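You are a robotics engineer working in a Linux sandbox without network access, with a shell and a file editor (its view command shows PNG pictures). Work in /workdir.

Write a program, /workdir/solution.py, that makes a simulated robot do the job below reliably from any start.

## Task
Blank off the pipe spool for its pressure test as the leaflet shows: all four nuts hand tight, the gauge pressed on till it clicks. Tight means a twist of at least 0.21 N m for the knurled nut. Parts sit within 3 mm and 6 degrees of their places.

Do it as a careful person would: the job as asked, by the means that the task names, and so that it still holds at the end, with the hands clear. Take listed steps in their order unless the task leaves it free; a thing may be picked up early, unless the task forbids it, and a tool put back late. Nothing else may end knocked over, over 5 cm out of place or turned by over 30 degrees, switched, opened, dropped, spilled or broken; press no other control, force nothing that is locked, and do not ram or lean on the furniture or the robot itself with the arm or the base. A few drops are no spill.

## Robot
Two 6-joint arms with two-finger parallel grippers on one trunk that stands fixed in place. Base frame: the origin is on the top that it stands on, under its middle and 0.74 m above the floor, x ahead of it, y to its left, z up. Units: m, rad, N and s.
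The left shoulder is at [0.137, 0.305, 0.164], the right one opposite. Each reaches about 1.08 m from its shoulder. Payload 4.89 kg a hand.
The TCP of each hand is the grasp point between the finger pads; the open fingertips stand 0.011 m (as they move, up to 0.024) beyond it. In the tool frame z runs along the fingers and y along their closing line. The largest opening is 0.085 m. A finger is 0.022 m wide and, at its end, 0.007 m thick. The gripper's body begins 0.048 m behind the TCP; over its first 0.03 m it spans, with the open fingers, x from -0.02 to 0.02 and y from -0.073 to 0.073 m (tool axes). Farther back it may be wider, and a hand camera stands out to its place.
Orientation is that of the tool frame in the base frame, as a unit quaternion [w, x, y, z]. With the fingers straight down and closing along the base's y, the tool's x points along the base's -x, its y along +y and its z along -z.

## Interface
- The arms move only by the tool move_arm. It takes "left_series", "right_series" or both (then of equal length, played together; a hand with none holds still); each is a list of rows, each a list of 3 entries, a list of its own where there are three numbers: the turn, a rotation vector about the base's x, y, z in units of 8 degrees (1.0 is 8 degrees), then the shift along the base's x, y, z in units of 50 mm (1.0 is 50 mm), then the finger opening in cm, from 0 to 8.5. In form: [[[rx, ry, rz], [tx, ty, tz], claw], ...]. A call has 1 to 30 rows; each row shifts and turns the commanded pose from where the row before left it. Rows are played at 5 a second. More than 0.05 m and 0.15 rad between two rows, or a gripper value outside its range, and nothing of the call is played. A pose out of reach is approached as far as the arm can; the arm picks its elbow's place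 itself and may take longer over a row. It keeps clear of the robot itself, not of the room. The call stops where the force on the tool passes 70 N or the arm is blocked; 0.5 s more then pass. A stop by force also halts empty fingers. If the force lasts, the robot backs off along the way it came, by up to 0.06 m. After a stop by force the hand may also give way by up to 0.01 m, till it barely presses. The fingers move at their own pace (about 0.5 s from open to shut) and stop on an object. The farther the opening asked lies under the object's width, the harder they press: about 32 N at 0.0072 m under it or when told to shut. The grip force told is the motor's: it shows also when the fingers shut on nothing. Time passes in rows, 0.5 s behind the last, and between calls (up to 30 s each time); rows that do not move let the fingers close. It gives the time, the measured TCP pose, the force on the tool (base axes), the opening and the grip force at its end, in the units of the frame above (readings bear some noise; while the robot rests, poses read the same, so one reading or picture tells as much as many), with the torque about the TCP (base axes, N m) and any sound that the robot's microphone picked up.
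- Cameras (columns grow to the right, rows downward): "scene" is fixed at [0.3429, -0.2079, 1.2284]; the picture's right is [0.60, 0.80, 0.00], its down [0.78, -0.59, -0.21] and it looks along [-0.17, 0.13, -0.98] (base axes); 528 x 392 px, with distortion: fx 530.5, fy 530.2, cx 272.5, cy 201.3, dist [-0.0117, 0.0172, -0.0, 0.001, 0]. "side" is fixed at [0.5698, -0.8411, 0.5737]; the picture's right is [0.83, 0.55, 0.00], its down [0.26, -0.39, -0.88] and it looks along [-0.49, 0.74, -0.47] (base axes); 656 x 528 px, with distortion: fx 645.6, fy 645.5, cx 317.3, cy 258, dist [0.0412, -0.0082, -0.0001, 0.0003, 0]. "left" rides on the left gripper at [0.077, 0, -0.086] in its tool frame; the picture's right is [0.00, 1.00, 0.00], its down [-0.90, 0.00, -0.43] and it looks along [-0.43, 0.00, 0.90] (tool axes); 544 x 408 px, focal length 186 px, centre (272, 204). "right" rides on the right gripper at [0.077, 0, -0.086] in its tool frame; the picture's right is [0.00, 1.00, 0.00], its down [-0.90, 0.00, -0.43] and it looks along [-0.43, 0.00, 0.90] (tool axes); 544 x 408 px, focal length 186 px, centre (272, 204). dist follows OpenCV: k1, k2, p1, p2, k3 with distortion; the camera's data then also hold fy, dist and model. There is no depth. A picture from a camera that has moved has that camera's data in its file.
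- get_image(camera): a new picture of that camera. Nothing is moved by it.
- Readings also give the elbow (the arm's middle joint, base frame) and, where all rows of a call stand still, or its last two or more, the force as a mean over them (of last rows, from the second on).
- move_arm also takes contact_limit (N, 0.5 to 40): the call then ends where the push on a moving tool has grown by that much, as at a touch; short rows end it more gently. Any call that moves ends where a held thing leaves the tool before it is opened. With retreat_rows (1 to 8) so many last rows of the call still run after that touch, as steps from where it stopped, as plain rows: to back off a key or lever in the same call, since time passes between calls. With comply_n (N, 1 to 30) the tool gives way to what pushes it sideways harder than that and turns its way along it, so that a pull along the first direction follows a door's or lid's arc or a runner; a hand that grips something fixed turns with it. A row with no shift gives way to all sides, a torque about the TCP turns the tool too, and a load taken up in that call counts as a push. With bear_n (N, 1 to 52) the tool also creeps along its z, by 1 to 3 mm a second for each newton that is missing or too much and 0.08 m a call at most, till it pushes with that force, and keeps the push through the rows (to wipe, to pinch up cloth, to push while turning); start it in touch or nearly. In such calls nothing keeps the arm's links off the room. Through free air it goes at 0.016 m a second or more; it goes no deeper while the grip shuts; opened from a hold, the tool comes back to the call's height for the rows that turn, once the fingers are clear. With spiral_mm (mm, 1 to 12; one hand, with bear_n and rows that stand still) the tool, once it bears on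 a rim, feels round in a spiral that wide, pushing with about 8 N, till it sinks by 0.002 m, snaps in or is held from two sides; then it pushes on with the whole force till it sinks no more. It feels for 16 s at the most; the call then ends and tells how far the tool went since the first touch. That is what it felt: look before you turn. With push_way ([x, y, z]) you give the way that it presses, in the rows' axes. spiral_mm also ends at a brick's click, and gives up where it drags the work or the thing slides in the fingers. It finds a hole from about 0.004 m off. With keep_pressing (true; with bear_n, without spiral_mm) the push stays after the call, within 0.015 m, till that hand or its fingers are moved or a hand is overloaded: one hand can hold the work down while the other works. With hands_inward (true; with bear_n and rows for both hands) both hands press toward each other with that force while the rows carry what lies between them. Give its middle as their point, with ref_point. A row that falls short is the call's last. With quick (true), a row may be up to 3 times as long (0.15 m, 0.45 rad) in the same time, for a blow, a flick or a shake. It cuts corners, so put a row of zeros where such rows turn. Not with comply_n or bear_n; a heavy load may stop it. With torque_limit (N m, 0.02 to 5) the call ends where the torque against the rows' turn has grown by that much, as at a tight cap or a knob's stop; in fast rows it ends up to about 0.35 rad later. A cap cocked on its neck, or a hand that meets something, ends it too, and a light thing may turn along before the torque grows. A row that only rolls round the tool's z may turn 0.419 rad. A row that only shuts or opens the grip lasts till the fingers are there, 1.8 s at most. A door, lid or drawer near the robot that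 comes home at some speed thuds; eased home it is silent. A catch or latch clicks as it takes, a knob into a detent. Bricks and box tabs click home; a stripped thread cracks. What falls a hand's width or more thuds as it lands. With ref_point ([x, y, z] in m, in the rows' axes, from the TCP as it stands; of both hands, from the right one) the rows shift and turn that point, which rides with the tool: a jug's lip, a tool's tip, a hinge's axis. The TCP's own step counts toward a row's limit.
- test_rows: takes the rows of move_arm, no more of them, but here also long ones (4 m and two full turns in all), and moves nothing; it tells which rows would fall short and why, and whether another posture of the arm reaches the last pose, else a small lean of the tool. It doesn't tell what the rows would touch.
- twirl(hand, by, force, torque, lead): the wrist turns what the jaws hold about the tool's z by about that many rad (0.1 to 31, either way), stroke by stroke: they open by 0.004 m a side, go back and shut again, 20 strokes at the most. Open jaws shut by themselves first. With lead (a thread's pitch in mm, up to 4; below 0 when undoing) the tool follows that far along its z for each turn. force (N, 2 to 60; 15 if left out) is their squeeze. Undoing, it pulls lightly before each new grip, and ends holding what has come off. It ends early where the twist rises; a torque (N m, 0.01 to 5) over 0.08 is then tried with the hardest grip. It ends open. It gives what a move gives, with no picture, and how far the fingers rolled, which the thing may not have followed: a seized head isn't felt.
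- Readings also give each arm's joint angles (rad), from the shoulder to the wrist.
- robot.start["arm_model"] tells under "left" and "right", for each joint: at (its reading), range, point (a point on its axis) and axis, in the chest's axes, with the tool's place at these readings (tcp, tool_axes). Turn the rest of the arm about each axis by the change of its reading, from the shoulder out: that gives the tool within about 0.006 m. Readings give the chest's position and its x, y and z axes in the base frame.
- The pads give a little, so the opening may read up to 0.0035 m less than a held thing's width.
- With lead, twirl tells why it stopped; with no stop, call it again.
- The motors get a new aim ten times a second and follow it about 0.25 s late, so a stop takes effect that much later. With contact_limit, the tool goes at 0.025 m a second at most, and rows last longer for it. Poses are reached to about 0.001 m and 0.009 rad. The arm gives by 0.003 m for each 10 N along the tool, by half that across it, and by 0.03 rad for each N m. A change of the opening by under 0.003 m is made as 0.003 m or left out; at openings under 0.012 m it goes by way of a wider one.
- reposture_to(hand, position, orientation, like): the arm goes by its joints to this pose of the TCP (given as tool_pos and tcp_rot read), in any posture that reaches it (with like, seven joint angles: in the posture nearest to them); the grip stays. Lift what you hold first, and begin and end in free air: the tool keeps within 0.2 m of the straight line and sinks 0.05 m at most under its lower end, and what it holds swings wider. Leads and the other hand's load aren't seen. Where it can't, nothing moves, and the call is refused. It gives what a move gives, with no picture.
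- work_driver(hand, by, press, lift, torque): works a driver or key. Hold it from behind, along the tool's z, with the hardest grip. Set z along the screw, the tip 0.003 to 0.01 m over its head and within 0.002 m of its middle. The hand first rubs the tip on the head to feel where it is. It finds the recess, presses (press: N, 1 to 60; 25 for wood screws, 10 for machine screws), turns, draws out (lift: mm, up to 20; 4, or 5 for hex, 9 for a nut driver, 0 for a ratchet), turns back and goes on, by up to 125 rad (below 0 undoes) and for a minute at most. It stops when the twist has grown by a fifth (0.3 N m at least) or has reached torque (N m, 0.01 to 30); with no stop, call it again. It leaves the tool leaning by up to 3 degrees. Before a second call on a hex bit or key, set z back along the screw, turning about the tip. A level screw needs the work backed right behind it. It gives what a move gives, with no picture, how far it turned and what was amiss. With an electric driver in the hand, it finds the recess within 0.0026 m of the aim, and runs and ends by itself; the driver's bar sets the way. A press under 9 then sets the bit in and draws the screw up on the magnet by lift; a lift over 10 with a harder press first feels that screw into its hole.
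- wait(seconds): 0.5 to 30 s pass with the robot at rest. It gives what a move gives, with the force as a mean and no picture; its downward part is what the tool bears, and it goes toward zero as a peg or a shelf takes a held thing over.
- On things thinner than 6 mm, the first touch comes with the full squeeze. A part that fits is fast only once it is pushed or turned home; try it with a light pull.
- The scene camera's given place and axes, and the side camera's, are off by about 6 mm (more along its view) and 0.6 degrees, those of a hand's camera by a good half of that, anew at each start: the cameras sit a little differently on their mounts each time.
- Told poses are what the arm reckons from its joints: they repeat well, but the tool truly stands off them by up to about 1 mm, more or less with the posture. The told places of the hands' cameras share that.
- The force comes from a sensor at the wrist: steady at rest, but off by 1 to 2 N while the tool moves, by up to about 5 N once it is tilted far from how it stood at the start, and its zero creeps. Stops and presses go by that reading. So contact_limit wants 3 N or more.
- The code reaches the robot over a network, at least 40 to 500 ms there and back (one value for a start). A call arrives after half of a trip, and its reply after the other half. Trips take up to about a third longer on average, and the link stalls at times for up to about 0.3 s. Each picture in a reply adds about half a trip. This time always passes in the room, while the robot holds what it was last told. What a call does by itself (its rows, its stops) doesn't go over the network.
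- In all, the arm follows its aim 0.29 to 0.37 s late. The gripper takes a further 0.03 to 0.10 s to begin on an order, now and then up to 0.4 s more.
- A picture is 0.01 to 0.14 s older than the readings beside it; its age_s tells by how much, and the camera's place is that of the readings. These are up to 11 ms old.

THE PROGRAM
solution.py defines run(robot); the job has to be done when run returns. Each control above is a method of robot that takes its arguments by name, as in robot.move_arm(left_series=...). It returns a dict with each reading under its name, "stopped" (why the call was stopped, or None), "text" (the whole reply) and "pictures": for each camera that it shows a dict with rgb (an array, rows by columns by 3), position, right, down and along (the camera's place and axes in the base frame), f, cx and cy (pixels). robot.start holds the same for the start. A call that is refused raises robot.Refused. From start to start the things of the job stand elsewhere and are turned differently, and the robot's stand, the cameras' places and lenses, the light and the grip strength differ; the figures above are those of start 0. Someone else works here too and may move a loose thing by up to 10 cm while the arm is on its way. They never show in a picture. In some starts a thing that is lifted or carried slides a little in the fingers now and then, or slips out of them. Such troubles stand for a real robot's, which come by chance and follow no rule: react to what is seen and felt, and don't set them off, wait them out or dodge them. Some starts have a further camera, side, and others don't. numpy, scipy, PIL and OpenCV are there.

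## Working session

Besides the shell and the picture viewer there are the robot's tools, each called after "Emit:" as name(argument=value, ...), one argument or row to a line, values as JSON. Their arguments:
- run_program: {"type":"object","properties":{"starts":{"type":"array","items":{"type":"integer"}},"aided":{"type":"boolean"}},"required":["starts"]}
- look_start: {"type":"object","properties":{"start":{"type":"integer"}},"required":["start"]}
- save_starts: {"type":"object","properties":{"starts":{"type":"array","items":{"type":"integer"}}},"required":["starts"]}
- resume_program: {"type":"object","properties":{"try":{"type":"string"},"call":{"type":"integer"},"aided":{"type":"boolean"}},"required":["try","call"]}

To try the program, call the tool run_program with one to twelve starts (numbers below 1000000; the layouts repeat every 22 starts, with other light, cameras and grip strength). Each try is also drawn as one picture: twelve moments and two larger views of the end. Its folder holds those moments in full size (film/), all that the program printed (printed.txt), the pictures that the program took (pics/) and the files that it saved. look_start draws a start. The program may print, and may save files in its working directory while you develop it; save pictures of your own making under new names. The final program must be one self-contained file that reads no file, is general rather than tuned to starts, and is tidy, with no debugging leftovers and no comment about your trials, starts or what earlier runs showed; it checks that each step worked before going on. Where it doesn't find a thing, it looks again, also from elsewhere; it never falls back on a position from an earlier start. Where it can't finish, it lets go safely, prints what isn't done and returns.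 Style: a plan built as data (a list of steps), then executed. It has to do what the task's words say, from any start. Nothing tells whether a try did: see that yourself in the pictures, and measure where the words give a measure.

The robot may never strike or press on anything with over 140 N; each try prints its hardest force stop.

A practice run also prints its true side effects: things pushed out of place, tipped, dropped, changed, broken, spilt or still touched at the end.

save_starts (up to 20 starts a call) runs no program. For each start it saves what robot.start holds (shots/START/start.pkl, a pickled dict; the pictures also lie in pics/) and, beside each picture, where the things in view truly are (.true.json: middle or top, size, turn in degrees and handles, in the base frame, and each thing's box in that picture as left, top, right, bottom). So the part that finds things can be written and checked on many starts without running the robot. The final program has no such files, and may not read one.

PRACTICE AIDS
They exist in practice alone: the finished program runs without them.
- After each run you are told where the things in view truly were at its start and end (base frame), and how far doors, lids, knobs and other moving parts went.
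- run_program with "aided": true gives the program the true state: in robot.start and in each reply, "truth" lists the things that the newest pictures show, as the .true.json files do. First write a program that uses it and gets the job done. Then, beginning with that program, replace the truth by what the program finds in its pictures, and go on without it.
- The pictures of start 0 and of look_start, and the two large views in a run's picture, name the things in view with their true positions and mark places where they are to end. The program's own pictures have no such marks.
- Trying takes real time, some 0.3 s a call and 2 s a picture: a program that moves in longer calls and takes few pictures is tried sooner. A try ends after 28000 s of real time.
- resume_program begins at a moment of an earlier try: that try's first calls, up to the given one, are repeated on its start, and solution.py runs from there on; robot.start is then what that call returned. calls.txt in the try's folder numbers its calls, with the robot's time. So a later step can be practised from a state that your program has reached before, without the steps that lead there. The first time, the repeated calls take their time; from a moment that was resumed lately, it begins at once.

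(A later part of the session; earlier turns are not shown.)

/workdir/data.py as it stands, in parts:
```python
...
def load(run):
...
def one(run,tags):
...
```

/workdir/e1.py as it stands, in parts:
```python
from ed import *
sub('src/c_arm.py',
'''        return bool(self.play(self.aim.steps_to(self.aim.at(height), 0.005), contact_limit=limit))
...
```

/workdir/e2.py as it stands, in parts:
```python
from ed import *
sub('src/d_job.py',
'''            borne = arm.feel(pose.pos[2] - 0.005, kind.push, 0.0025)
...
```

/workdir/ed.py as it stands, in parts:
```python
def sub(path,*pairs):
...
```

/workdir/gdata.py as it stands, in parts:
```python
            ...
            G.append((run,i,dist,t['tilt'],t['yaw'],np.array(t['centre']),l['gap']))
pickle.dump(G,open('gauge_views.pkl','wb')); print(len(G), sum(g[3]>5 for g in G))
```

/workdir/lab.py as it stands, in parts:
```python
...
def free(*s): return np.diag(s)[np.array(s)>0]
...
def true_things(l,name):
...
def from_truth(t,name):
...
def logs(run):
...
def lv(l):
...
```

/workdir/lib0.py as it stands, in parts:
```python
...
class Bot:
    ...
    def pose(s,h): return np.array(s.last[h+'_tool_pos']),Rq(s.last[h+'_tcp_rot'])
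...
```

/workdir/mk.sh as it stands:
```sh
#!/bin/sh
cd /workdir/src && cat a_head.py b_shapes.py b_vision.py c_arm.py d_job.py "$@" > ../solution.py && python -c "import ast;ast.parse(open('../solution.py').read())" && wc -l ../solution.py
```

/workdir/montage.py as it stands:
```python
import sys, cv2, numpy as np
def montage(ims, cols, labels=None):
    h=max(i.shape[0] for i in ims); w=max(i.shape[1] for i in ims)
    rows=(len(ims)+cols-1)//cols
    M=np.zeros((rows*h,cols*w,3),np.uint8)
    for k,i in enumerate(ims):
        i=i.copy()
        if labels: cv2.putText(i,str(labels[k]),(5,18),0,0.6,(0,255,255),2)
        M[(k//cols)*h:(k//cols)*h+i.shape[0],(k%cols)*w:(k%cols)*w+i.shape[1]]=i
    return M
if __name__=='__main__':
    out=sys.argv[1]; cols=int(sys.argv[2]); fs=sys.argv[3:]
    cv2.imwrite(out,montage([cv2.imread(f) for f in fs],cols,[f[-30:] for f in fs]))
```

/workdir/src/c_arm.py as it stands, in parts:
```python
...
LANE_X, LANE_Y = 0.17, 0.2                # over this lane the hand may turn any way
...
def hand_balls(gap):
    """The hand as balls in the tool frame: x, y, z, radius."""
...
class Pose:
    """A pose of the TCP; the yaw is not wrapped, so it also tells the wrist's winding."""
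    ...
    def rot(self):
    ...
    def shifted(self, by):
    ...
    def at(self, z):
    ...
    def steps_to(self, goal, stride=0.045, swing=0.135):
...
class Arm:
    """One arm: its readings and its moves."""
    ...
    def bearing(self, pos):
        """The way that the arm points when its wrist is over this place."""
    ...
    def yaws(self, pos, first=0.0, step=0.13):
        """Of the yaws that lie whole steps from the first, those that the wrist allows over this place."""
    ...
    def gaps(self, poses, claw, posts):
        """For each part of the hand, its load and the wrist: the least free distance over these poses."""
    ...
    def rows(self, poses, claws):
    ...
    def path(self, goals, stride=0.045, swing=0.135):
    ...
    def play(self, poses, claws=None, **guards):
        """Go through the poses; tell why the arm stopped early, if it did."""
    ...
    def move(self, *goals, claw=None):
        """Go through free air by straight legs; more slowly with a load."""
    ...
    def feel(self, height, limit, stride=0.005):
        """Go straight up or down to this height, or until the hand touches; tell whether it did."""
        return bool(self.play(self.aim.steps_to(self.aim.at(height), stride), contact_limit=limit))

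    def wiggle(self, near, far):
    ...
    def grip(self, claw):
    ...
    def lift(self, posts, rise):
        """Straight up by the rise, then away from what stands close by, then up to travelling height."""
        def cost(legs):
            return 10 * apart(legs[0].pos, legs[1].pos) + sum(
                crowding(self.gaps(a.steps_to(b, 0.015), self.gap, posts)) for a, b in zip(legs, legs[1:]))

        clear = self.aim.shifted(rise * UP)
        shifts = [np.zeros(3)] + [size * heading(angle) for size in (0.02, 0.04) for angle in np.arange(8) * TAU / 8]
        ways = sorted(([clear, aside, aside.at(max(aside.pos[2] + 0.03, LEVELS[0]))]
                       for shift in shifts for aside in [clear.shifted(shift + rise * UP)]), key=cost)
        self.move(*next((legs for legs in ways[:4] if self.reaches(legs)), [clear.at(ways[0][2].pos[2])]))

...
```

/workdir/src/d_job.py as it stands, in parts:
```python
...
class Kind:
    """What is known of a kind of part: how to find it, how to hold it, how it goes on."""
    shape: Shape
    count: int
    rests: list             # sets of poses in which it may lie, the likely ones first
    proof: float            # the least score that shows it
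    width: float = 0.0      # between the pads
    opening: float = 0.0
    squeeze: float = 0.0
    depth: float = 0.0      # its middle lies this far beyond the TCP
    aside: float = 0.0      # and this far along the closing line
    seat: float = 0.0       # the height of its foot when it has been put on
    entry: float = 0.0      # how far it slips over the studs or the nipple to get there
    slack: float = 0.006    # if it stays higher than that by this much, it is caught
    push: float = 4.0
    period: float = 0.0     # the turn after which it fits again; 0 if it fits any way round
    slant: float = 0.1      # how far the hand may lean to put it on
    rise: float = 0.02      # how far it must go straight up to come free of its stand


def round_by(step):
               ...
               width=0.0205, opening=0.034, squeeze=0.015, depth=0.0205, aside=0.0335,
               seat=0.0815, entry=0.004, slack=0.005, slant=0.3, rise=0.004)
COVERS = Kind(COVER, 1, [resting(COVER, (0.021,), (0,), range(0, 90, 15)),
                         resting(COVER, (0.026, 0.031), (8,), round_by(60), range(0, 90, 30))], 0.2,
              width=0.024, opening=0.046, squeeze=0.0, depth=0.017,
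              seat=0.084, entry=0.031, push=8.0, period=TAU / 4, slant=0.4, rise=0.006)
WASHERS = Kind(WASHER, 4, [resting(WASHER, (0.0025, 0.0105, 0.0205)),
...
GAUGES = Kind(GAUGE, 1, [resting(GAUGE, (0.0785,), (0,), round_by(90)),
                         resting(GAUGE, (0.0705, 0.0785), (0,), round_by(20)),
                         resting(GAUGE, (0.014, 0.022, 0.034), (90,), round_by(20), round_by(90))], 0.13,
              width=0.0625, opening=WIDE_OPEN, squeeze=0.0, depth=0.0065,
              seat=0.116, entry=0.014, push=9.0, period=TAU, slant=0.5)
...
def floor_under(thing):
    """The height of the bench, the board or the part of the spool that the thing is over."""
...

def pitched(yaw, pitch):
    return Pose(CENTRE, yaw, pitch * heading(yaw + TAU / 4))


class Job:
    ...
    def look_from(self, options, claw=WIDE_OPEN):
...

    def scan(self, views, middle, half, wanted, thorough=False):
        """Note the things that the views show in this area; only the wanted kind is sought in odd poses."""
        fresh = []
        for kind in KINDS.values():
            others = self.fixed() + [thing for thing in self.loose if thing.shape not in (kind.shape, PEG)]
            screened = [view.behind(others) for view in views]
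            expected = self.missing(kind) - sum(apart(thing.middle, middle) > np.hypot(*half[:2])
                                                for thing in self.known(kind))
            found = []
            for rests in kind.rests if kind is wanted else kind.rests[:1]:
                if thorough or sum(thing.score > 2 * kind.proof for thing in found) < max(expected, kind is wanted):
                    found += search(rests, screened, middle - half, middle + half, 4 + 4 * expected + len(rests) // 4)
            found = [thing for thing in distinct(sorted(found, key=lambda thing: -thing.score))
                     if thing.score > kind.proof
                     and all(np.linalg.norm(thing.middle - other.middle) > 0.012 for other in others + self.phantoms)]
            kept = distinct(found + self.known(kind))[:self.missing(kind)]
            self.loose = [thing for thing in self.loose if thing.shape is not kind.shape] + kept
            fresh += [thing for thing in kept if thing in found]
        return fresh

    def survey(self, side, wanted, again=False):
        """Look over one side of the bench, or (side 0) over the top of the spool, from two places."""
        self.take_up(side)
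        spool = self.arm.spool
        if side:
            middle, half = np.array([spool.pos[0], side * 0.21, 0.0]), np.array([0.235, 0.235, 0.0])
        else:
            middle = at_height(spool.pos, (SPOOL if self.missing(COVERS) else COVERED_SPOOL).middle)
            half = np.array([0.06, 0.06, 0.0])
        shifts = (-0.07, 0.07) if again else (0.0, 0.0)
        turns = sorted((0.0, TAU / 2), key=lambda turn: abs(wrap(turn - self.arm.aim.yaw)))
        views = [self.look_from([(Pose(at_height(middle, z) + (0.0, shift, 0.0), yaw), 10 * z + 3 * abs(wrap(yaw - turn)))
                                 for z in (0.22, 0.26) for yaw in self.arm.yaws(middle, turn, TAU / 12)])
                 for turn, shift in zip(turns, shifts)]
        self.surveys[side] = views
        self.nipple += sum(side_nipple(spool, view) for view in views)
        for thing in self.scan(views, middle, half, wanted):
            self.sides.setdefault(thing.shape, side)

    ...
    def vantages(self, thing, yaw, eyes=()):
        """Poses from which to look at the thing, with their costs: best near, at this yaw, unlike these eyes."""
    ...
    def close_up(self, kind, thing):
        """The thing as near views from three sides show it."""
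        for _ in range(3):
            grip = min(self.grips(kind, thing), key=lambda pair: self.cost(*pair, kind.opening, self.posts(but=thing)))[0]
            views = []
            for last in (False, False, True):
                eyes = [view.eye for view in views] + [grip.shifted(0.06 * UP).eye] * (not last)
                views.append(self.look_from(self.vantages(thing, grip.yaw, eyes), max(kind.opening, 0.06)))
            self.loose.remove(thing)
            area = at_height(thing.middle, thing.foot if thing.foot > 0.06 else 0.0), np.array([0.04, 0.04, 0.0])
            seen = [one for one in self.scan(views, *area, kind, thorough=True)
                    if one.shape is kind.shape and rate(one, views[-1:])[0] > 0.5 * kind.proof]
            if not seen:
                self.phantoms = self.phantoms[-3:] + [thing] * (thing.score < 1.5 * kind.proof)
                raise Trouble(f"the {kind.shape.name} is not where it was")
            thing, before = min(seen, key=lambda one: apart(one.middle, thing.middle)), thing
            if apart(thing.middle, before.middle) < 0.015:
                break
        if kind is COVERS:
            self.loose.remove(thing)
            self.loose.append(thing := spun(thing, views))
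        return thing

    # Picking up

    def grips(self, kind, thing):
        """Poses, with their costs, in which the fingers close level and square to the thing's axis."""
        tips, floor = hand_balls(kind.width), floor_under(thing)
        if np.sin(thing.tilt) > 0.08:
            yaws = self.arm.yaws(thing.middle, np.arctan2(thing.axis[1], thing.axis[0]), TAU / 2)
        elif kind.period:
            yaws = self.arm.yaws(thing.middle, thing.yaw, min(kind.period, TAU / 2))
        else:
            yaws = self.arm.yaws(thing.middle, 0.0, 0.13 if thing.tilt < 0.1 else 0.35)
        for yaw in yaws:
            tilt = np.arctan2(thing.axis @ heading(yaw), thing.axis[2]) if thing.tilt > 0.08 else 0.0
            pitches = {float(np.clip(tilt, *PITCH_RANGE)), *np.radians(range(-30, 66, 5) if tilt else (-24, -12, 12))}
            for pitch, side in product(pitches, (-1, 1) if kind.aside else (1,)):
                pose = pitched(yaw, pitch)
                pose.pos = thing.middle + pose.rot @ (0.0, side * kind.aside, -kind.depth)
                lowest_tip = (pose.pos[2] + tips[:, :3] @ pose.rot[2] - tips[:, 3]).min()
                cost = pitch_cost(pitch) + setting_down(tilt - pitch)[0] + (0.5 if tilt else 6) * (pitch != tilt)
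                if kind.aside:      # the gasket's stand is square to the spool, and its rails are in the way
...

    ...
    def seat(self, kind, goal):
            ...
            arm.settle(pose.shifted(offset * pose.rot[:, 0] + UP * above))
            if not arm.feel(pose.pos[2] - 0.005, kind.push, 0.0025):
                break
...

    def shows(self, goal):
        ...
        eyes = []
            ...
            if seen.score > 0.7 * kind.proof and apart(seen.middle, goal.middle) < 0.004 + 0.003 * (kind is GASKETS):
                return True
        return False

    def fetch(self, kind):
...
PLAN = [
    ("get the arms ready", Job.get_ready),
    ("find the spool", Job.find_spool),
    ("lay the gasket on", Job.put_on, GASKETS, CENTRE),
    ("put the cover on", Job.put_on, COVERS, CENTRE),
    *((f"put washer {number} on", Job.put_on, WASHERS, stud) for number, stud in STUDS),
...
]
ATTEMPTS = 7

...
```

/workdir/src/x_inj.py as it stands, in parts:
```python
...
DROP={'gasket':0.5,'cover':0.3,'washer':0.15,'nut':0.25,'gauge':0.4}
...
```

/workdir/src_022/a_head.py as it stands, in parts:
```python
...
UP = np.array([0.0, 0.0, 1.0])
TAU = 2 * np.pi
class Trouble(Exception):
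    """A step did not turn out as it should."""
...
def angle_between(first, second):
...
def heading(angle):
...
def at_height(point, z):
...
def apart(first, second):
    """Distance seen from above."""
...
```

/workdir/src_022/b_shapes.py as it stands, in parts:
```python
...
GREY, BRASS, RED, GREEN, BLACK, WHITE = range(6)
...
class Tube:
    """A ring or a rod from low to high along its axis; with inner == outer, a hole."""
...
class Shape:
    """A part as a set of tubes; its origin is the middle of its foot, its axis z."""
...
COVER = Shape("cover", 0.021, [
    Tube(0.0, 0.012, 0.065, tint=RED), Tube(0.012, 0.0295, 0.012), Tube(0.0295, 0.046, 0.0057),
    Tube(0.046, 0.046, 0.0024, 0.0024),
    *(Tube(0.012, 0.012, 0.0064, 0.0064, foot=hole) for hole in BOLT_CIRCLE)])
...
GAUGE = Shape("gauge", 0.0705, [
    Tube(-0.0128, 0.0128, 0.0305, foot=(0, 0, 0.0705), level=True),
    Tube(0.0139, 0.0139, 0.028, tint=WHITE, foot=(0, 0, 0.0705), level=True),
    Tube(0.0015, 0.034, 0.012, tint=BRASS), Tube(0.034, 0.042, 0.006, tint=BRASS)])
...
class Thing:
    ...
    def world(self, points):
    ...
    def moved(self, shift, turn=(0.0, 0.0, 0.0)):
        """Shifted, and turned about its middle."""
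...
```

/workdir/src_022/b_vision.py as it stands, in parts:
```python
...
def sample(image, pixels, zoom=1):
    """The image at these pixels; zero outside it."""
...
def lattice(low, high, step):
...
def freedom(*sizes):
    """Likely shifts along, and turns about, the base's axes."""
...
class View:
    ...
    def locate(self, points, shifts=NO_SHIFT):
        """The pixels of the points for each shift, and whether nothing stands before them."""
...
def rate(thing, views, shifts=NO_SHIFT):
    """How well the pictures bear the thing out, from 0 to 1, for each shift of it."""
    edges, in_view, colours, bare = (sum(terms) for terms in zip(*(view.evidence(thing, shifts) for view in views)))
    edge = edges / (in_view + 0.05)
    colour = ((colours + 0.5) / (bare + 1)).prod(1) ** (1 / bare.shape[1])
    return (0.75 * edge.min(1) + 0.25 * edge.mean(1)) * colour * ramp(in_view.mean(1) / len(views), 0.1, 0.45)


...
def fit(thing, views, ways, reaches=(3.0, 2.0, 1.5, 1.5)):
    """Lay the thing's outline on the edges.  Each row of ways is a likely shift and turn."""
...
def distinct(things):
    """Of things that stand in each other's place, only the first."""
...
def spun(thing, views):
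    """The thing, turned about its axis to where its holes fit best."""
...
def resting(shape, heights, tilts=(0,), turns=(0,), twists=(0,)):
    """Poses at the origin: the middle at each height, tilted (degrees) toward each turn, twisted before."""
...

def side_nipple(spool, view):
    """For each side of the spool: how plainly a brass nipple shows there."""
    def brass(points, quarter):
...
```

```bash
cd /workdir && f(){ grep -vE "scan|grip 0.0[3-9]|get clear|shows" | sed 's/Trouble//; s/the commanded pose is now the measured one//; s/put_on//; s/@ \[.*\] \[/[/' | cut -c1-150; }; sed -n '/put washer 1/,/put nut 1/p' runs/027_start21/say.txt | f | grep -vE "wiggle|held #|feel 0.11" | head -48; echo; sed -n '/put washer 1/,/put nut 1/p' runs/027_start10/say.txt | grep -vE "grip|get clear|shows|wiggle|held #|feel" | sed 's/Trouble//; s/@ \[.*\] \[/[/; s/ \(peg\|nut\|gauge\)([^)]*)//g' | cut -c1-200 | head -60
```

```text
 259/ 257 put washer 1 on
 321/ 300   calib [-0.6396 -2.6222  0.998   3.9067  8.4434  2.2529] spool(0.1503 0.0808 0.0960 t0 y-0 s0.46)
 364/ 358   close washer(0.0731 -0.0869 0.0206 t0 y0 s0.64) err [ 0.1  0.1 -0.4] true tilt 0 yaw -90.0
 372/ 363   feel 0.0401 False [ 0.0736 -0.0869  0.0403] y1.43 l0 [-0.7 -0.4  0.7]
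 373/ 364   grip 0.022 0.0296
 379/ 370     heard: thud
 382/ 371   grip 0.022 0.0216
 382/ 371   INJECTED DROP at [0.1179 0.0104 0.1735] y1.43 l-0
 382/ 371 !! ('injected drop') [0.1179 0.0104 0.1735] y1.43 l-0
 385/ 373 put washer 1 on
 432/ 421   close washer(0.1048 -0.0359 0.0025 t0 y-0 s0.72) err [ 0.8  0.1 -0.5] true tilt 180 yaw 57.0
 444/ 431   feel 0.02 True [ 0.1046 -0.0364  0.0371] y-3.12 l0 [-1.4 -1.9  0.1]
 444/ 431 !! ('the hand met something on its way down to the washer') [ 0.1046 -0.0364  0.0371] y-3.12 l0
 447/ 438 put washer 1 on
 495/ 490   close washer(0.0732 -0.1487 0.0206 t0 y0 s0.66) err [ 0.2  0.3 -0.4] true tilt 0 yaw -90.0
 504/ 498   feel 0.0401 False [ 0.0736 -0.1484  0.04  ] y-3.90 l0 [-0.4 -0.4  0.8]
 506/ 499   grip 0.022 0.0292
 524/ 524 put washer 2 on
 544/ 545   close washer(0.0731 -0.2106 0.0206 t0 y-0 s0.67) err [ 0.1  0.4 -0.4] true tilt 0 yaw -90.0
 552/ 551   feel 0.0401 False [ 0.0727 -0.2107  0.0402] y-1.56 l-0 [-1.   0.   1.2]
 553/ 552   grip 0.022 0.0299
 572/ 578 put washer 3 on
 591/ 597   close washer(0.0729 -0.2729 0.0207 t0 y0 s0.69) err [-0.1  0.1 -0.3] true tilt 0 yaw -90.0
 602/ 604   feel 0.0402 False [ 0.0732 -0.273   0.0402] y-2.34 l0 [-0.4 -0.5  0.7]
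 603/ 605   grip 0.022 0.0287
 621/ 631 put washer 4 on
 639/ 648   close washer(0.1048 -0.0357 0.0026 t0 y-0 s0.69) err [ 0.8  0.3 -0.4] true tilt 180 yaw 57.0
 649/ 656   feel 0.02 True [ 0.1049 -0.0364  0.0383] y-3.90 l0 [-0.8 -1.   0.7]
 649/ 656 !! ('the hand met something on its way down to the washer') [ 0.1049 -0.0364  0.0383] y-3.90 l0
 651/ 665 put washer 4 on
 697/ 714   close washer(0.1047 -0.0358 0.0026 t0 y-0 s0.67) err [ 0.7  0.2 -0.4] true tilt 180 yaw 57.0
 704/ 719   feel 0.02 True [ 0.1044 -0.036   0.0304] y-1.17 l-0 [-0.2 -0.4  2.3]
 704/ 719 !! ('the hand met something on its way down to the washer') [ 0.1044 -0.036   0.0304] y-1.17 l-0
 707/ 721 put washer 4 on
 750/ 762   close washer(0.1046 -0.0358 0.0026 t0 y-0 s0.67) err [ 0.6  0.2 -0.4] true tilt 180 yaw 57.0
 760/ 769   feel 0.02 True [ 0.1044 -0.0365  0.0363] y-3.12 l0 [-1.3 -0.6  0.5]
 760/ 769 !! ('the hand met something on its way down to the washer') [ 0.1044 -0.0365  0.0363] y-3.12 l0
 763/ 777 put washer 4 on
 812/ 833   close washer(0.1048 -0.0356 0.0027 t0 y-0 s0.67) err [ 0.8  0.4 -0.3] true tilt 180 yaw 57.0
 822/ 839   feel 0.02 True [ 0.1049 -0.0365  0.0379] y-3.90 l-0 [-0.6 -1.1 -0.1]
 822/ 839 !! ('the hand met something on its way down to the washer') [ 0.1049 -0.0365  0.0379] y-3.90 l-0
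 824/ 844 put washer 4 on
 871/ 893   close washer(0.1049 -0.0358 0.0025 t0 y-0 s0.68) err [ 0.9  0.2 -0.5] true tilt 180 yaw 57.0
 880/ 898   feel 0.02 True [ 0.105  -0.0361  0.0305] y-1.17 l0 [-0.6 -0.8  1.7]
 880/ 898 !! ('the hand met something on its way down to the washer') [ 0.105  -0.0361  0.0305] y-1.17 l0
 883/ 900 put washer 4 on
 928/ 943   close washer(0.1047 -0.0357 0.0027 t0 y-0 s0.72) err [ 0.7  0.3 -0.3] true tilt 180 yaw 57.0
 938/ 948   feel 0.026 False [ 0.1045 -0.0393  0.0256] y1.56 l-12 [-1.4 -2.4  0. ]

 547/ 602 put washer 1 on
 605/ 642   calib [ 2.498  -0.6816  6.3715  1.9187  0.9546  0.5704] spool(0.1495 0.0804 0.0960 t0 y-0 s0.44)
 622/ 661   scan #66 5.8s washer(0.0728 -0.1482 0.0204 t0 y0 s0.71) washer(0.0723 -0.2723 0.0204 t0 y0 s0.69) washer(0.1078 -0.2200 0.0104 t0 y0 s0.68) washer(0.0732 -0.0861 0.0204 t0 y-0 s0.64)
 646/ 682   scan #69 1.4s washer(0.0727 -0.0866 0.0206 t0 y-0 s0.49)
 646/ 682   close washer(0.0727 -0.0866 0.0206 t0 y-0 s0.49) err [-0.3  0.4 -0.4] true tilt 0 yaw -90.0
 658/ 690 !! ('the left arm was held up: stopped in row 5 (left hand): the held thing left the tool; the commanded pose is now the measured one') [ 0.0722 -0.0863  0.1707] y1.43 l0
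 661/ 692 put washer 1 on
 681/ 730   scan #73 15.9s washer(0.0729 -0.1482 0.0205 t0 y-0 s0.71) washer(0.1078 -0.2201 0.0105 t0 y0 s0.69) washer(0.0723 -0.2724 0.0205 t0 y0 s0.65)
 707/ 745   scan #75 1.2s
 752/ 796   scan #77 13.3s washer(0.3819 0.1173 0.0209 t42 y-49 s0.69) washer(-0.0791 0.2499 0.0211 t45 y180 s0.32) washer(0.3658 0.2801 0.0210 t45 y48 s0.31)
 784/ 818   scan #80 1.8s
 784/ 818 !! ('the washer is not where it was') [0.3163 0.0859 0.1757] y2.61 l0
 789/ 820 put washer 1 on
 841/ 858   scan #84 6.1s washer(0.0723 -0.2724 0.0204 t0 y-0 s0.70) washer(0.1078 -0.2200 0.0105 t0 y0 s0.69) washer(0.0730 -0.1482 0.0205 t0 y-0 s0.69)
 866/ 876   scan #87 1.5s washer(0.0728 -0.1487 0.0206 t0 y0 s0.50)
 866/ 876   close washer(0.0728 -0.1487 0.0206 t0 y0 s0.50) err [-0.2  0.3 -0.4] true tilt 0 yaw -90.0
 892/ 897 put washer 2 on
 944/ 926   scan #92 1.2s
 944/ 926 !! ('the washer is not where it was') [-0.0791  0.1895  0.1351] y-0.01 l0
 948/ 927 put washer 2 on
1002/ 976   scan #96 15.8s washer(0.0722 -0.2723 0.0204 t0 y0 s0.71) washer(0.1078 -0.2201 0.0105 t0 y-0 s0.69)
1028/ 994   scan #98 1.2s
1073/1030   scan #100 11.9s washer(0.3850 0.1088 0.0210 t45 y-39 s0.44) washer(-0.0798 0.1678 0.0211 t45 y180 s0.33) washer(0.3658 0.2800 0.0210 t45 y48 s0.31)
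1102/1047   scan #103 1.1s
1102/1047 !! ('the washer is not where it was') [-0.0435  0.1848  0.0959] y0.45 l0
1106/1049 put washer 2 on
1158/1082   scan #107 5.7s washer(0.1077 -0.2200 0.0105 t0 y0 s0.72) washer(0.0722 -0.2724 0.0205 t0 y0 s0.71)
1185/1098   scan #110 1.3s washer(0.1078 -0.2201 0.0106 t0 y0 s0.54)
1185/1098   close washer(0.1078 -0.2201 0.0106 t0 y0 s0.54) err [-0.2 -0.1 -0.4] true tilt 0 yaw -99.0
1217/1121 put washer 3 on
1237/1136   scan #115 1.5s washer(0.0725 -0.2727 0.0205 t0 y0 s0.61)
1237/1136   close washer(0.0725 -0.2727 0.0205 t0 y0 s0.61) err [-0.5  0.3 -0.5] true tilt 0 yaw -90.0
1267/1161 put washer 4 on
1321/1188   scan #120 1.7s
1321/1188 !! ('the washer is not where it was') [0.3162 0.0869 0.1762] y2.46 l0
1325/1190 put washer 4 on
1378/1231   scan #124 15.3s washer(-0.0783 -0.1581 0.0211 t45 y-180 s0.32)
1410/1253   scan #127 1.1s
1410/1253 !! ('the washer is not where it was') [-0.079  -0.2177  0.1759] y0.00 l-0
1414/1255 put washer 4 on
1436/1286   scan #131 15.6s washer(-0.0778 -0.2440 0.0211 t45 y180 s0.37)
1469/1304   scan #134 1.2s
1469/1304 !! ('the washer is not where it was') [-0.0777 -0.185   0.1349] y0.00 l0
1473/1306 put washer 4 on
1495/1335   scan #138 15.6s
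1520/1348   scan #140 1.2s
1566/1383   scan #142 12.2s washer(0.3841 0.1233 0.0213 t42 y-49 s0.68)
1597/1400   scan #145 1.6s
1597/1400 !! ('the washer is not where it was') [0.3201 0.0916 0.1764] y2.61 l-0
1601/1402 put washer 4 on
1653/1442   scan #149 15.4s washer(-0.0777 -0.2663 0.0211 t45 y180 s0.35)
1687/1461   scan #152 1.0s
1687/1461 !! ('the washer is not where it was') [-0.0782 -0.2066  0.1359] y-0.01 l0
1691/1463 put washer 4 on
1713/1493   scan #156 15.5s washer(0.0827 -0.0837 0.0196 t50 y-3 s0.32)
1742/1512   scan #159 1.2s washer(0.0822 -0.0849 0.0216 t49 y-4 s0.33)
1742/1512   close washer(0.0822 -0.0849 0.0216 t49 y-4 s0.33) err [0.2 0.1 0.6] true tilt 48 yaw -83.0
1789/1551   scan #162 1.3s washer(0.2007 -0.2795 0.0106 t0 y0 s0.51)
1789/1551   close washer(0.2007 -0.2795 0.0106 t0 y0 s0.51) err [-0.3  0.5 -0.4] true tilt 0 yaw 19.0
1818/1584 put nut 1 on
```

```bash
cd /workdir && cat > src/x_t1.py <<'EOF'

def run(robot):
    a=Arm(robot,'right'); a.claw=a.gap
    c=np.array([0.002,0.311,0.038])
    a.move(a.aim.at(0.2))
    print(a.pose, a.bearing(c))
    seen=set()
    for lean,way in [(0,0),(0.15,-2.06),(0.3,-2.06),(0.15,-1.2),(0.3,-1.2),(0.15,-2.9),(0.3,-2.9)]:
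        out=''
        for yaw in a.yaws(c,0.0,0.4):
            p=Pose(c,yaw,lean*heading(way+TAU/4))
            g=a.gaps([p,p.shifted(0.05*UP)],0.046,[]).min()
            poses=a.path([p.at(0.2),p],0.2,0.9)
            t=robot.test_rows(**a.rows(poses,[0.046]*len(poses)))['text']
            bad='fall short' in t
            if bad and len(seen)<3 and t[:60] not in seen: seen.add(t[:60]); print(t[:400])
            out+=' %.1f:%s%.0f'%(yaw,'X' if bad else '_',g*1000)
        print(lean,way,out)
EOF
./mk.sh x_t1.py
```

```text
1478 ../solution.py
```

Emit:
resume_program(
  try="027_start1",
  call=163,
  aided=true,
)

```text
start 1: the program ran to its end; ended at 353 s after 99 calls; force stops 0; side effects: none; picture: runs/031_start1/film.png
truly, at the start (base frame, m): fibre gasket middle [0.215, 0.29, 0.018], turned -90.0 degrees; test cover middle [0.044, 0.244, 0.023], turned -63.0 degrees; thick washer middle [0.073, -0.087, 0.021], turned -90.0 degrees; thick washer middle [0.073, -0.148, 0.021], turned -92.0 degrees; thick washer middle [0.073, -0.211, 0.021], turned -90.0 degrees; thick washer middle [0.073, -0.273, 0.021], turned -90.0 degrees; knurled nut middle [0.139, -0.092, 0.02], turned -90.0 degrees; knurled nut middle [0.148, -0.141, 0.02], turned -101.0 degrees; knurled nut middle [0.135, -0.211, 0.02], turned -69.0 degrees; knurled nut middle [0.137, -0.267, 0.02], turned -100.0 degrees; pressure gauge middle [0.199, -0.15, 0.059], turned -90.0 degrees; leaflet middle [0.424, -0.036, 0.133], turned -101.0 degrees
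truly, at the end (base frame, m): fibre gasket middle [0.149, 0.081, 0.083], turned -89.0 degrees; test cover middle [0.002, 0.311, 0.023], turned -63.0 degrees; thick washer middle [0.073, -0.087, 0.021], turned -90.0 degrees; thick washer middle [0.073, -0.148, 0.021], turned -92.0 degrees; thick washer middle [0.073, -0.211, 0.021], turned -90.0 degrees; thick washer middle [0.073, -0.273, 0.021], turned -90.0 degrees; knurled nut middle [0.139, -0.092, 0.02], turned -90.0 degrees; knurled nut middle [0.148, -0.141, 0.02], turned -101.0 degrees; knurled nut middle [0.135, -0.211, 0.02], turned -69.0 degrees; knurled nut middle [0.137, -0.267, 0.02], turned -100.0 degrees; pressure gauge middle [0.199, -0.15, 0.059], turned -90.0 degrees
Pose(pos=array([-0.0223,  0.2586,  0.2001]), yaw=np.float64(-0.42106927009552186), lean=array([-0.00041793, -0.00195568,  0.        ])) 1.4664664343874663
right hand would fall short: row 2 (row 2: the arm would meet the other arm; short by 0.101 m and 0.0 rad; no clear posture reaches the last pose from here)
right hand would fall short: row 3 (row 3: the arm would meet the other arm; short by 0.067 m and 0.0 rad; no clear posture reaches the last pose from here; it does with the tool turned by [0.175, 0.192, 0.0] rad about the base axes)
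right hand would fall short: row 4 (row 4: the arm would meet the other arm; short by 0.061 m and 0.0 rad; no clear posture reaches the last pose from here)
0 0  -1.2:X-22 -0.8:X-26 -0.4:X-29 0.0:X-21 0.4:X-8 0.8:X-8 1.2:X-8 1.6:X-8 2.0:X-16 2.4:X-27 2.8:X-28 3.2:X-19 3.6:X-42 4.0:X-69
0.15 -2.06  -1.2:X-11 -0.8:X-16 -0.4:X-18 0.0:X-11 0.4:X3 0.8:_7 1.2:_7 1.6:X7 2.0:X-6 2.4:X-17 2.8:X-18 3.2:X-9 3.6:X-29 4.0:X-54
0.3 -2.06  -1.2:X2 -0.8:X-8 -0.4:X-11 0.0:X-4 0.4:X6 0.8:_8 1.2:_15 1.6:X10 2.0:X0 2.4:X-9 2.8:X-10 3.2:X-3 3.6:X-15 4.0:X-38
0.15 -1.2  -1.2:X-21 -0.8:X-18 -0.4:X-22 0.0:X-16 0.4:X-2 0.8:X3 1.2:_3 1.6:X3 2.0:X-7 2.4:X-19 2.8:X-22 3.2:X-15 3.6:X-27 4.0:X-55
0.3 -1.2  -1.2:X-17 -0.8:X-11 -0.4:X-15 0.0:X-10 0.4:X3 0.8:_10 1.2:_11 1.6:X10 2.0:X-2 2.4:X-12 2.8:X-15 3.2:X-8 3.6:X-13 4.0:X-40
0.15 -2.9  -1.2:X-9 -0.8:X-20 -0.4:X-21 0.0:X-13 0.4:X2 0.8:X3 1.2:X3 1.6:X3 2.0:X-11 2.4:X-21 2.8:X-21 3.2:X-11 3.6:X-40 4.0:X-62
0.3 -2.9  -1.2:X-3 -0.8:X-13 -0.4:X-14 0.0:X-7 0.4:X6 0.8:_7 1.2:_10 1.6:X9 2.0:X-5 2.4:X-14 2.8:X-14 3.2:X-5 3.6:X-34 4.0:X-51
```

```bash
cd /workdir && cat > t.py <<'EOF'
from lab import *
import lab
G=pickle.load(open('gauge_views.pkl','rb')); C={}; S=[]
for run,i,dist,tilt,yaw,c,gap in G[::2]:
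    if tilt>3: continue
    if run not in C: C={run:logs(run)}
    l=C[run][i]; v=lv(l); v.colours.append(np.ones_like(v.colours[0])); v.colours.append(np.maximum(v.colours[1],0.5*(1-v.colours[0])))
    S.append((v,from_truth(true_things(l,'gauge')[0],'gauge'),dist)); del l['cam']['rgb']
H=(0,0,0.0705)
def mk(tint,top=0.034,ring=True,back=-0.0128,front=0.0128,R=0.0305):
    return Shape('gauge',0.0705,[Tube(back,front,R,foot=H,level=True),Tube(0.0139,0.0139,0.028,tint=WHITE,foot=H,level=True),Tube(0.0015,top,0.012,tint=tint),Tube(top,0.042,0.0055,tint=tint)])
M={'old':mk(BRASS),'any':mk(6),'warm':mk(7),'any27':mk(6,0.028),'back':mk(6,back=-0.012),'front':mk(6,front=0.0135),'R':mk(6,R=0.031)}
for k,sh in M.items():
    sc=[];er=[]
    for v,t,d in S:
        f=fit(replace(t,shape=sh),[v],freedom(.001,.001,.001,0,0,.02),(2.,1.5)); sc.append(f.score); er.append((f.pos-t.pos)@t.rot*1000)
    print(k,np.percentile(sc,[0,5,25,50,75]),np.mean(er,0),np.std(er,0))
EOF
python t.py
```

```text
old [0.05 0.11 0.15 0.18 0.25] [-0.2   0.    0.11] [0.5  0.29 0.39]
any [0.09 0.15 0.22 0.26 0.31] [-0.2   0.    0.11] [0.5  0.29 0.39]
warm [0.07 0.13 0.18 0.21 0.27] [-0.2   0.    0.11] [0.5  0.29 0.39]
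any27 [0.1  0.14 0.21 0.25 0.31] [-0.19 -0.    0.11] [0.5  0.29 0.4 ]
back [0.12 0.14 0.19 0.23 0.31] [-0.26 -0.    0.22] [0.46 0.27 0.33]
front [0.12 0.15 0.23 0.26 0.3 ] [-0.15 -0.01  0.15] [0.44 0.3  0.32]
R [0.09 0.15 0.21 0.25 0.29] [-0.16 -0.05 -0.  ] [0.53 0.28 0.36]
```

```bash
cd /workdir && cat > e3.py <<'EOF'
from ed import *
sub('src/b_shapes.py','Tube(-0.0128, 0.0128, 0.0305,','Tube(-0.0128, 0.0133, 0.0305,')
sub('src/b_vision.py',
'''    edge = edges / (in_view + 0.05)
''','''    edge = edges / (np.maximum(in_view, 0.7 * in_view.mean(1, keepdims=True)) + 0.05)
''',
'''def side_nipple(spool, view):
''','''def dial_votes(gauge, views):
    """Positive if the dial is on the gauge's x side, negative if on the other: it has marks, the back is bare."""
    votes = 0
    for view, side in product(views, (1, -1)):
        face = np.array([(side * 0.0135, y, GAUGE.middle + z) for y, z, _ in lattice([-0.01] * 2, [0.01] * 2, 0.001)])
        (pixels,), (free,) = view.locate(gauge.world(face))
        if angle_between(view.eye - gauge.middle, side * gauge.rot[:, 0]) < 1.36 and free.mean() > 0.7:
            marks = np.percentile(np.linalg.norm(sample(view.edges, pixels, 2), axis=-1)[free], 90)
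            votes += side if marks > 0.1 ** 2 else -side
    return votes


def side_nipple(spool, view):
''')
sub('src/c_arm.py',
'''        return bool(self.play(self.aim.steps_to(self.aim.at(height), stride), contact_limit=limit))
''','''        stop = self.play(self.aim.steps_to(self.aim.at(height), stride), contact_limit=limit)
        if abs(self.pose.pos[2] - self.aim.pos[2]) > 0.008:
            self.aim = self.pose
            raise Trouble(f"the {self.side} arm fell short")
        return bool(stop)
''',
'for size in (0.02, 0.04) for','for size in (0.02, 0.04, 0.06) for')
sub('src/d_job.py',
'''    rise: float = 0.02      # how far it must go straight up to come free of its stand
''','''    rise: float = 0.02      # how far it must go straight up to come free of its stand
    ledge: float = 0.0      # the fingertips can't go deeper than this over its foot
''',
'slack=0.005, slant=0.3, rise=0.004)','slack=0.005, slant=0.5, rise=0.004)',
'period=TAU / 4, slant=0.4, rise=0.006)','period=TAU / 4, slant=0.45, rise=0.006, ledge=0.012)',
'''        tips, floor = hand_balls(kind.width), floor_under(thing)
''','''        tips, floor = hand_balls(kind.width), floor_under(thing) + kind.ledge
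''',
'''        elif kind.period:
            yaws = self.arm.yaws(thing.middle, thing.yaw, min(kind.period, TAU / 2))
''','''        elif kind is GAUGES:
            yaws = self.arm.yaws(thing.middle, thing.yaw, TAU / 2)
''',
'if not arm.feel(pose.pos[2] - 0.005, kind.push, 0.0025):','if not arm.feel(pose.pos[2] - 0.012, kind.push, 0.0025):',
'''            found = [thing for thing in distinct(sorted(found, key=lambda thing: -thing.score))
                     if thing.score > kind.proof
                     and all(np.linalg.norm(thing.middle - other.middle) > 0.012 for other in others + self.phantoms)]
''','''            if not near:
                found = [replace(thing, score=thing.score * self.trust(thing, screened)) for thing in found]
            found = [thing for thing in distinct(sorted(found, key=lambda thing: -thing.score))
                     if thing.score > kind.proof * (0.75 if near and kind is wanted else 1)
                     and all(np.linalg.norm(thing.middle - other.middle) > 0.012 for other in others)]
''',
'''    def scan(self, views, middle, half, wanted, thorough=False):
''','''    def trust(self, thing, views):
        """A find counts for less if only one view bears it out, or if a near look has shown nothing there."""
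        lone = min(rate(thing, [view])[0] for view in views) < 0.2 * thing.score
        return 0.7 ** lone * 0.5 ** sum(apart(thing.middle, place) < 0.02 for place in self.phantoms)

    def scan(self, views, middle, half, wanted, near=False):
''',
'if thorough or sum(','if near or sum(',
'''            middle, half = np.array([spool.pos[0], side * 0.21, 0.0]), np.array([0.235, 0.235, 0.0])
''','''            middle, half = np.array([LANE_X, side * 0.22, 0.0]), np.array([0.215, 0.24, 0.0])
''',
'''            views = []
            for last in (False, False, True):
                eyes = [view.eye for view in views] + [grip.shifted(0.06 * UP).eye] * (not last)
                views.append(self.look_from(self.vantages(thing, grip.yaw, eyes), max(kind.opening, 0.06)))
            self.loose.remove(thing)
            area = at_height(thing.middle, thing.foot if thing.foot > 0.06 else 0.0), np.array([0.04, 0.04, 0.0])
            seen = [one for one in self.scan(views, *area, kind, thorough=True)
                    if one.shape is kind.shape and rate(one, views[-1:])[0] > 0.5 * kind.proof]
            if not seen:
                self.phantoms = self.phantoms[-3:] + [thing] * (thing.score < 1.5 * kind.proof)
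                raise Trouble(f"the {kind.shape.name} is not where it was")
            thing, before = min(seen, key=lambda one: apart(one.middle, thing.middle)), thing
            if apart(thing.middle, before.middle) < 0.015:
                break
        if kind is COVERS:
            self.loose.remove(thing)
            self.loose.append(thing := spun(thing, views))
        return thing
''','''            views = []
            try:
                for last in (False, False, True):
                    eyes = [view.eye for view in views] + [grip.shifted(0.06 * UP).eye] * (not last)
                    views.append(self.look_from(self.vantages(thing, grip.yaw, eyes), max(kind.opening, 0.06)))
            finally:
                self.loose.remove(thing)
                self.phantoms.append(thing.middle)
            area = at_height(thing.middle, thing.foot if thing.foot > 0.06 else 0.0), np.array([0.04, 0.04, 0.0])
            seen = [one for one in self.scan(views, *area, kind, near=True)
                    if one.shape is kind.shape and rate(one, views[-1:])[0] > 0.3 * one.score]
            if not seen:
                raise Trouble(f"the {kind.shape.name} is not where it was")
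            self.phantoms.pop()
            thing, before = min(seen, key=lambda one: apart(one.middle, thing.middle)), thing
            if apart(thing.middle, before.middle) < 0.015:
                break
        self.loose.remove(thing)
        self.loose.append(turned_right(thing, views))
        return self.loose[-1]
''',
'''def pitched(yaw, pitch):
''','''def turned_right(thing, views):
    """The thing, with its turn about its own axis read from the cover's holes or the gauge's dial."""
    if thing.shape is COVER:
        return spun(thing, views)
    if thing.shape is GAUGE and dial_votes(thing, views) < 0:
        return fit(thing.moved(0.0, thing.axis * TAU / 2), views, freedom(0.001, 0.001, 0.0003, 0, 0, 0.02), (2.0, 1.5))
    return thing


def pitched(yaw, pitch):
''',
'''                return True
        return False
''','''                return kind is not GAUGES or dial_votes(seen, [view]) >= 0
        return False
''',
'ATTEMPTS = 7','ATTEMPTS = 10')
EOF
python e3.py && cat > t.py <<'EOF'
from lab import *
G=pickle.load(open('gauge_views.pkl','rb')); C={}; from collections import defaultdict
V=defaultdict(list); rng=np.random.default_rng(0)
for run,i,dist,tilt,yaw,c,gap in G:
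    if tilt>3: continue
    if run not in C: C={run:logs(run)}
    l=C[run][i]; v=lv(l); t=from_truth(true_things(l,'gauge')[0],'gauge').moved(rng.normal(0,.001,3)); del l['cam']['rgb']
    V[run].append(dial_votes(t,[v]))
for k,v in V.items(): print(k[4:],v,end='; ')
EOF
python t.py
```

```text
start10 [1, 1, 1, 1]; start2 [1, 1, 1, 1]; start3 [1, 1, 1, 1]; start4 [1, 1, 1, 1]; start6 [1, 1, 1, 1]; start0 [1, 0, 1, 1, 1]; start13 [1, 0, 1, 1, 1]; start14 [1, 0, 1, 1, 1]; start15 [1, 1, 1, 1, 1]; start16 [1, 0, 1, 1, 1]; start17 [1, 1, 1, 0, 1, 1, 1, 1, 1, 1]; start18 [1, 1, 1, 1, 1, 1]; start19 [1, 0, 1, 1, 1]; start5 [1, 1, 1, 1, 1]; start7 [1, 0, 1, 1, 1]; start9 [1, 1, 1, 1, 1]; start21 [1, 1, 1, 1, 1]; start10 [1, 1, 1, 1, 1, 1, 1, 1, 1]; start11 [1, 1, 1, 1, 1, 1]; start2 [1, 1, 1, 1, 1]; start20 [1, 1, 1, 1, 1, 0, 1, 1, 0, 1, 1, 0, 1, 1, 0, 1]; start21 [1, 1, 1, 1, 1]; start3 [1, 1, 1, 1, 1]; start4 [1, 1, 1, 1, 1]; start6 [1, 0, 1, 1, 1]; start8 [1, 0, 1, 1, 1]; 
```

```bash
cd /workdir && python - <<'EOF'
from ed import *
sub('src/d_job.py','resting(GAUGE, (0.0705, 0.0785), (0,), round_by(20))','resting(GAUGE, (0.0705, 0.0785, 0.0905), (0,), round_by(20))')
EOF
cat > src/x_g.py <<'EOF'

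DROP.update(gasket=0,cover=0,gauge=1)
PLAN[:]=[p for p in PLAN if not any(w in p[0] for w in ('washer','nut'))]
ATTEMPTS=5
EOF
./mk.sh x_dev.py x_inj.py x_g.py
```

```text
1587 ../solution.py
```

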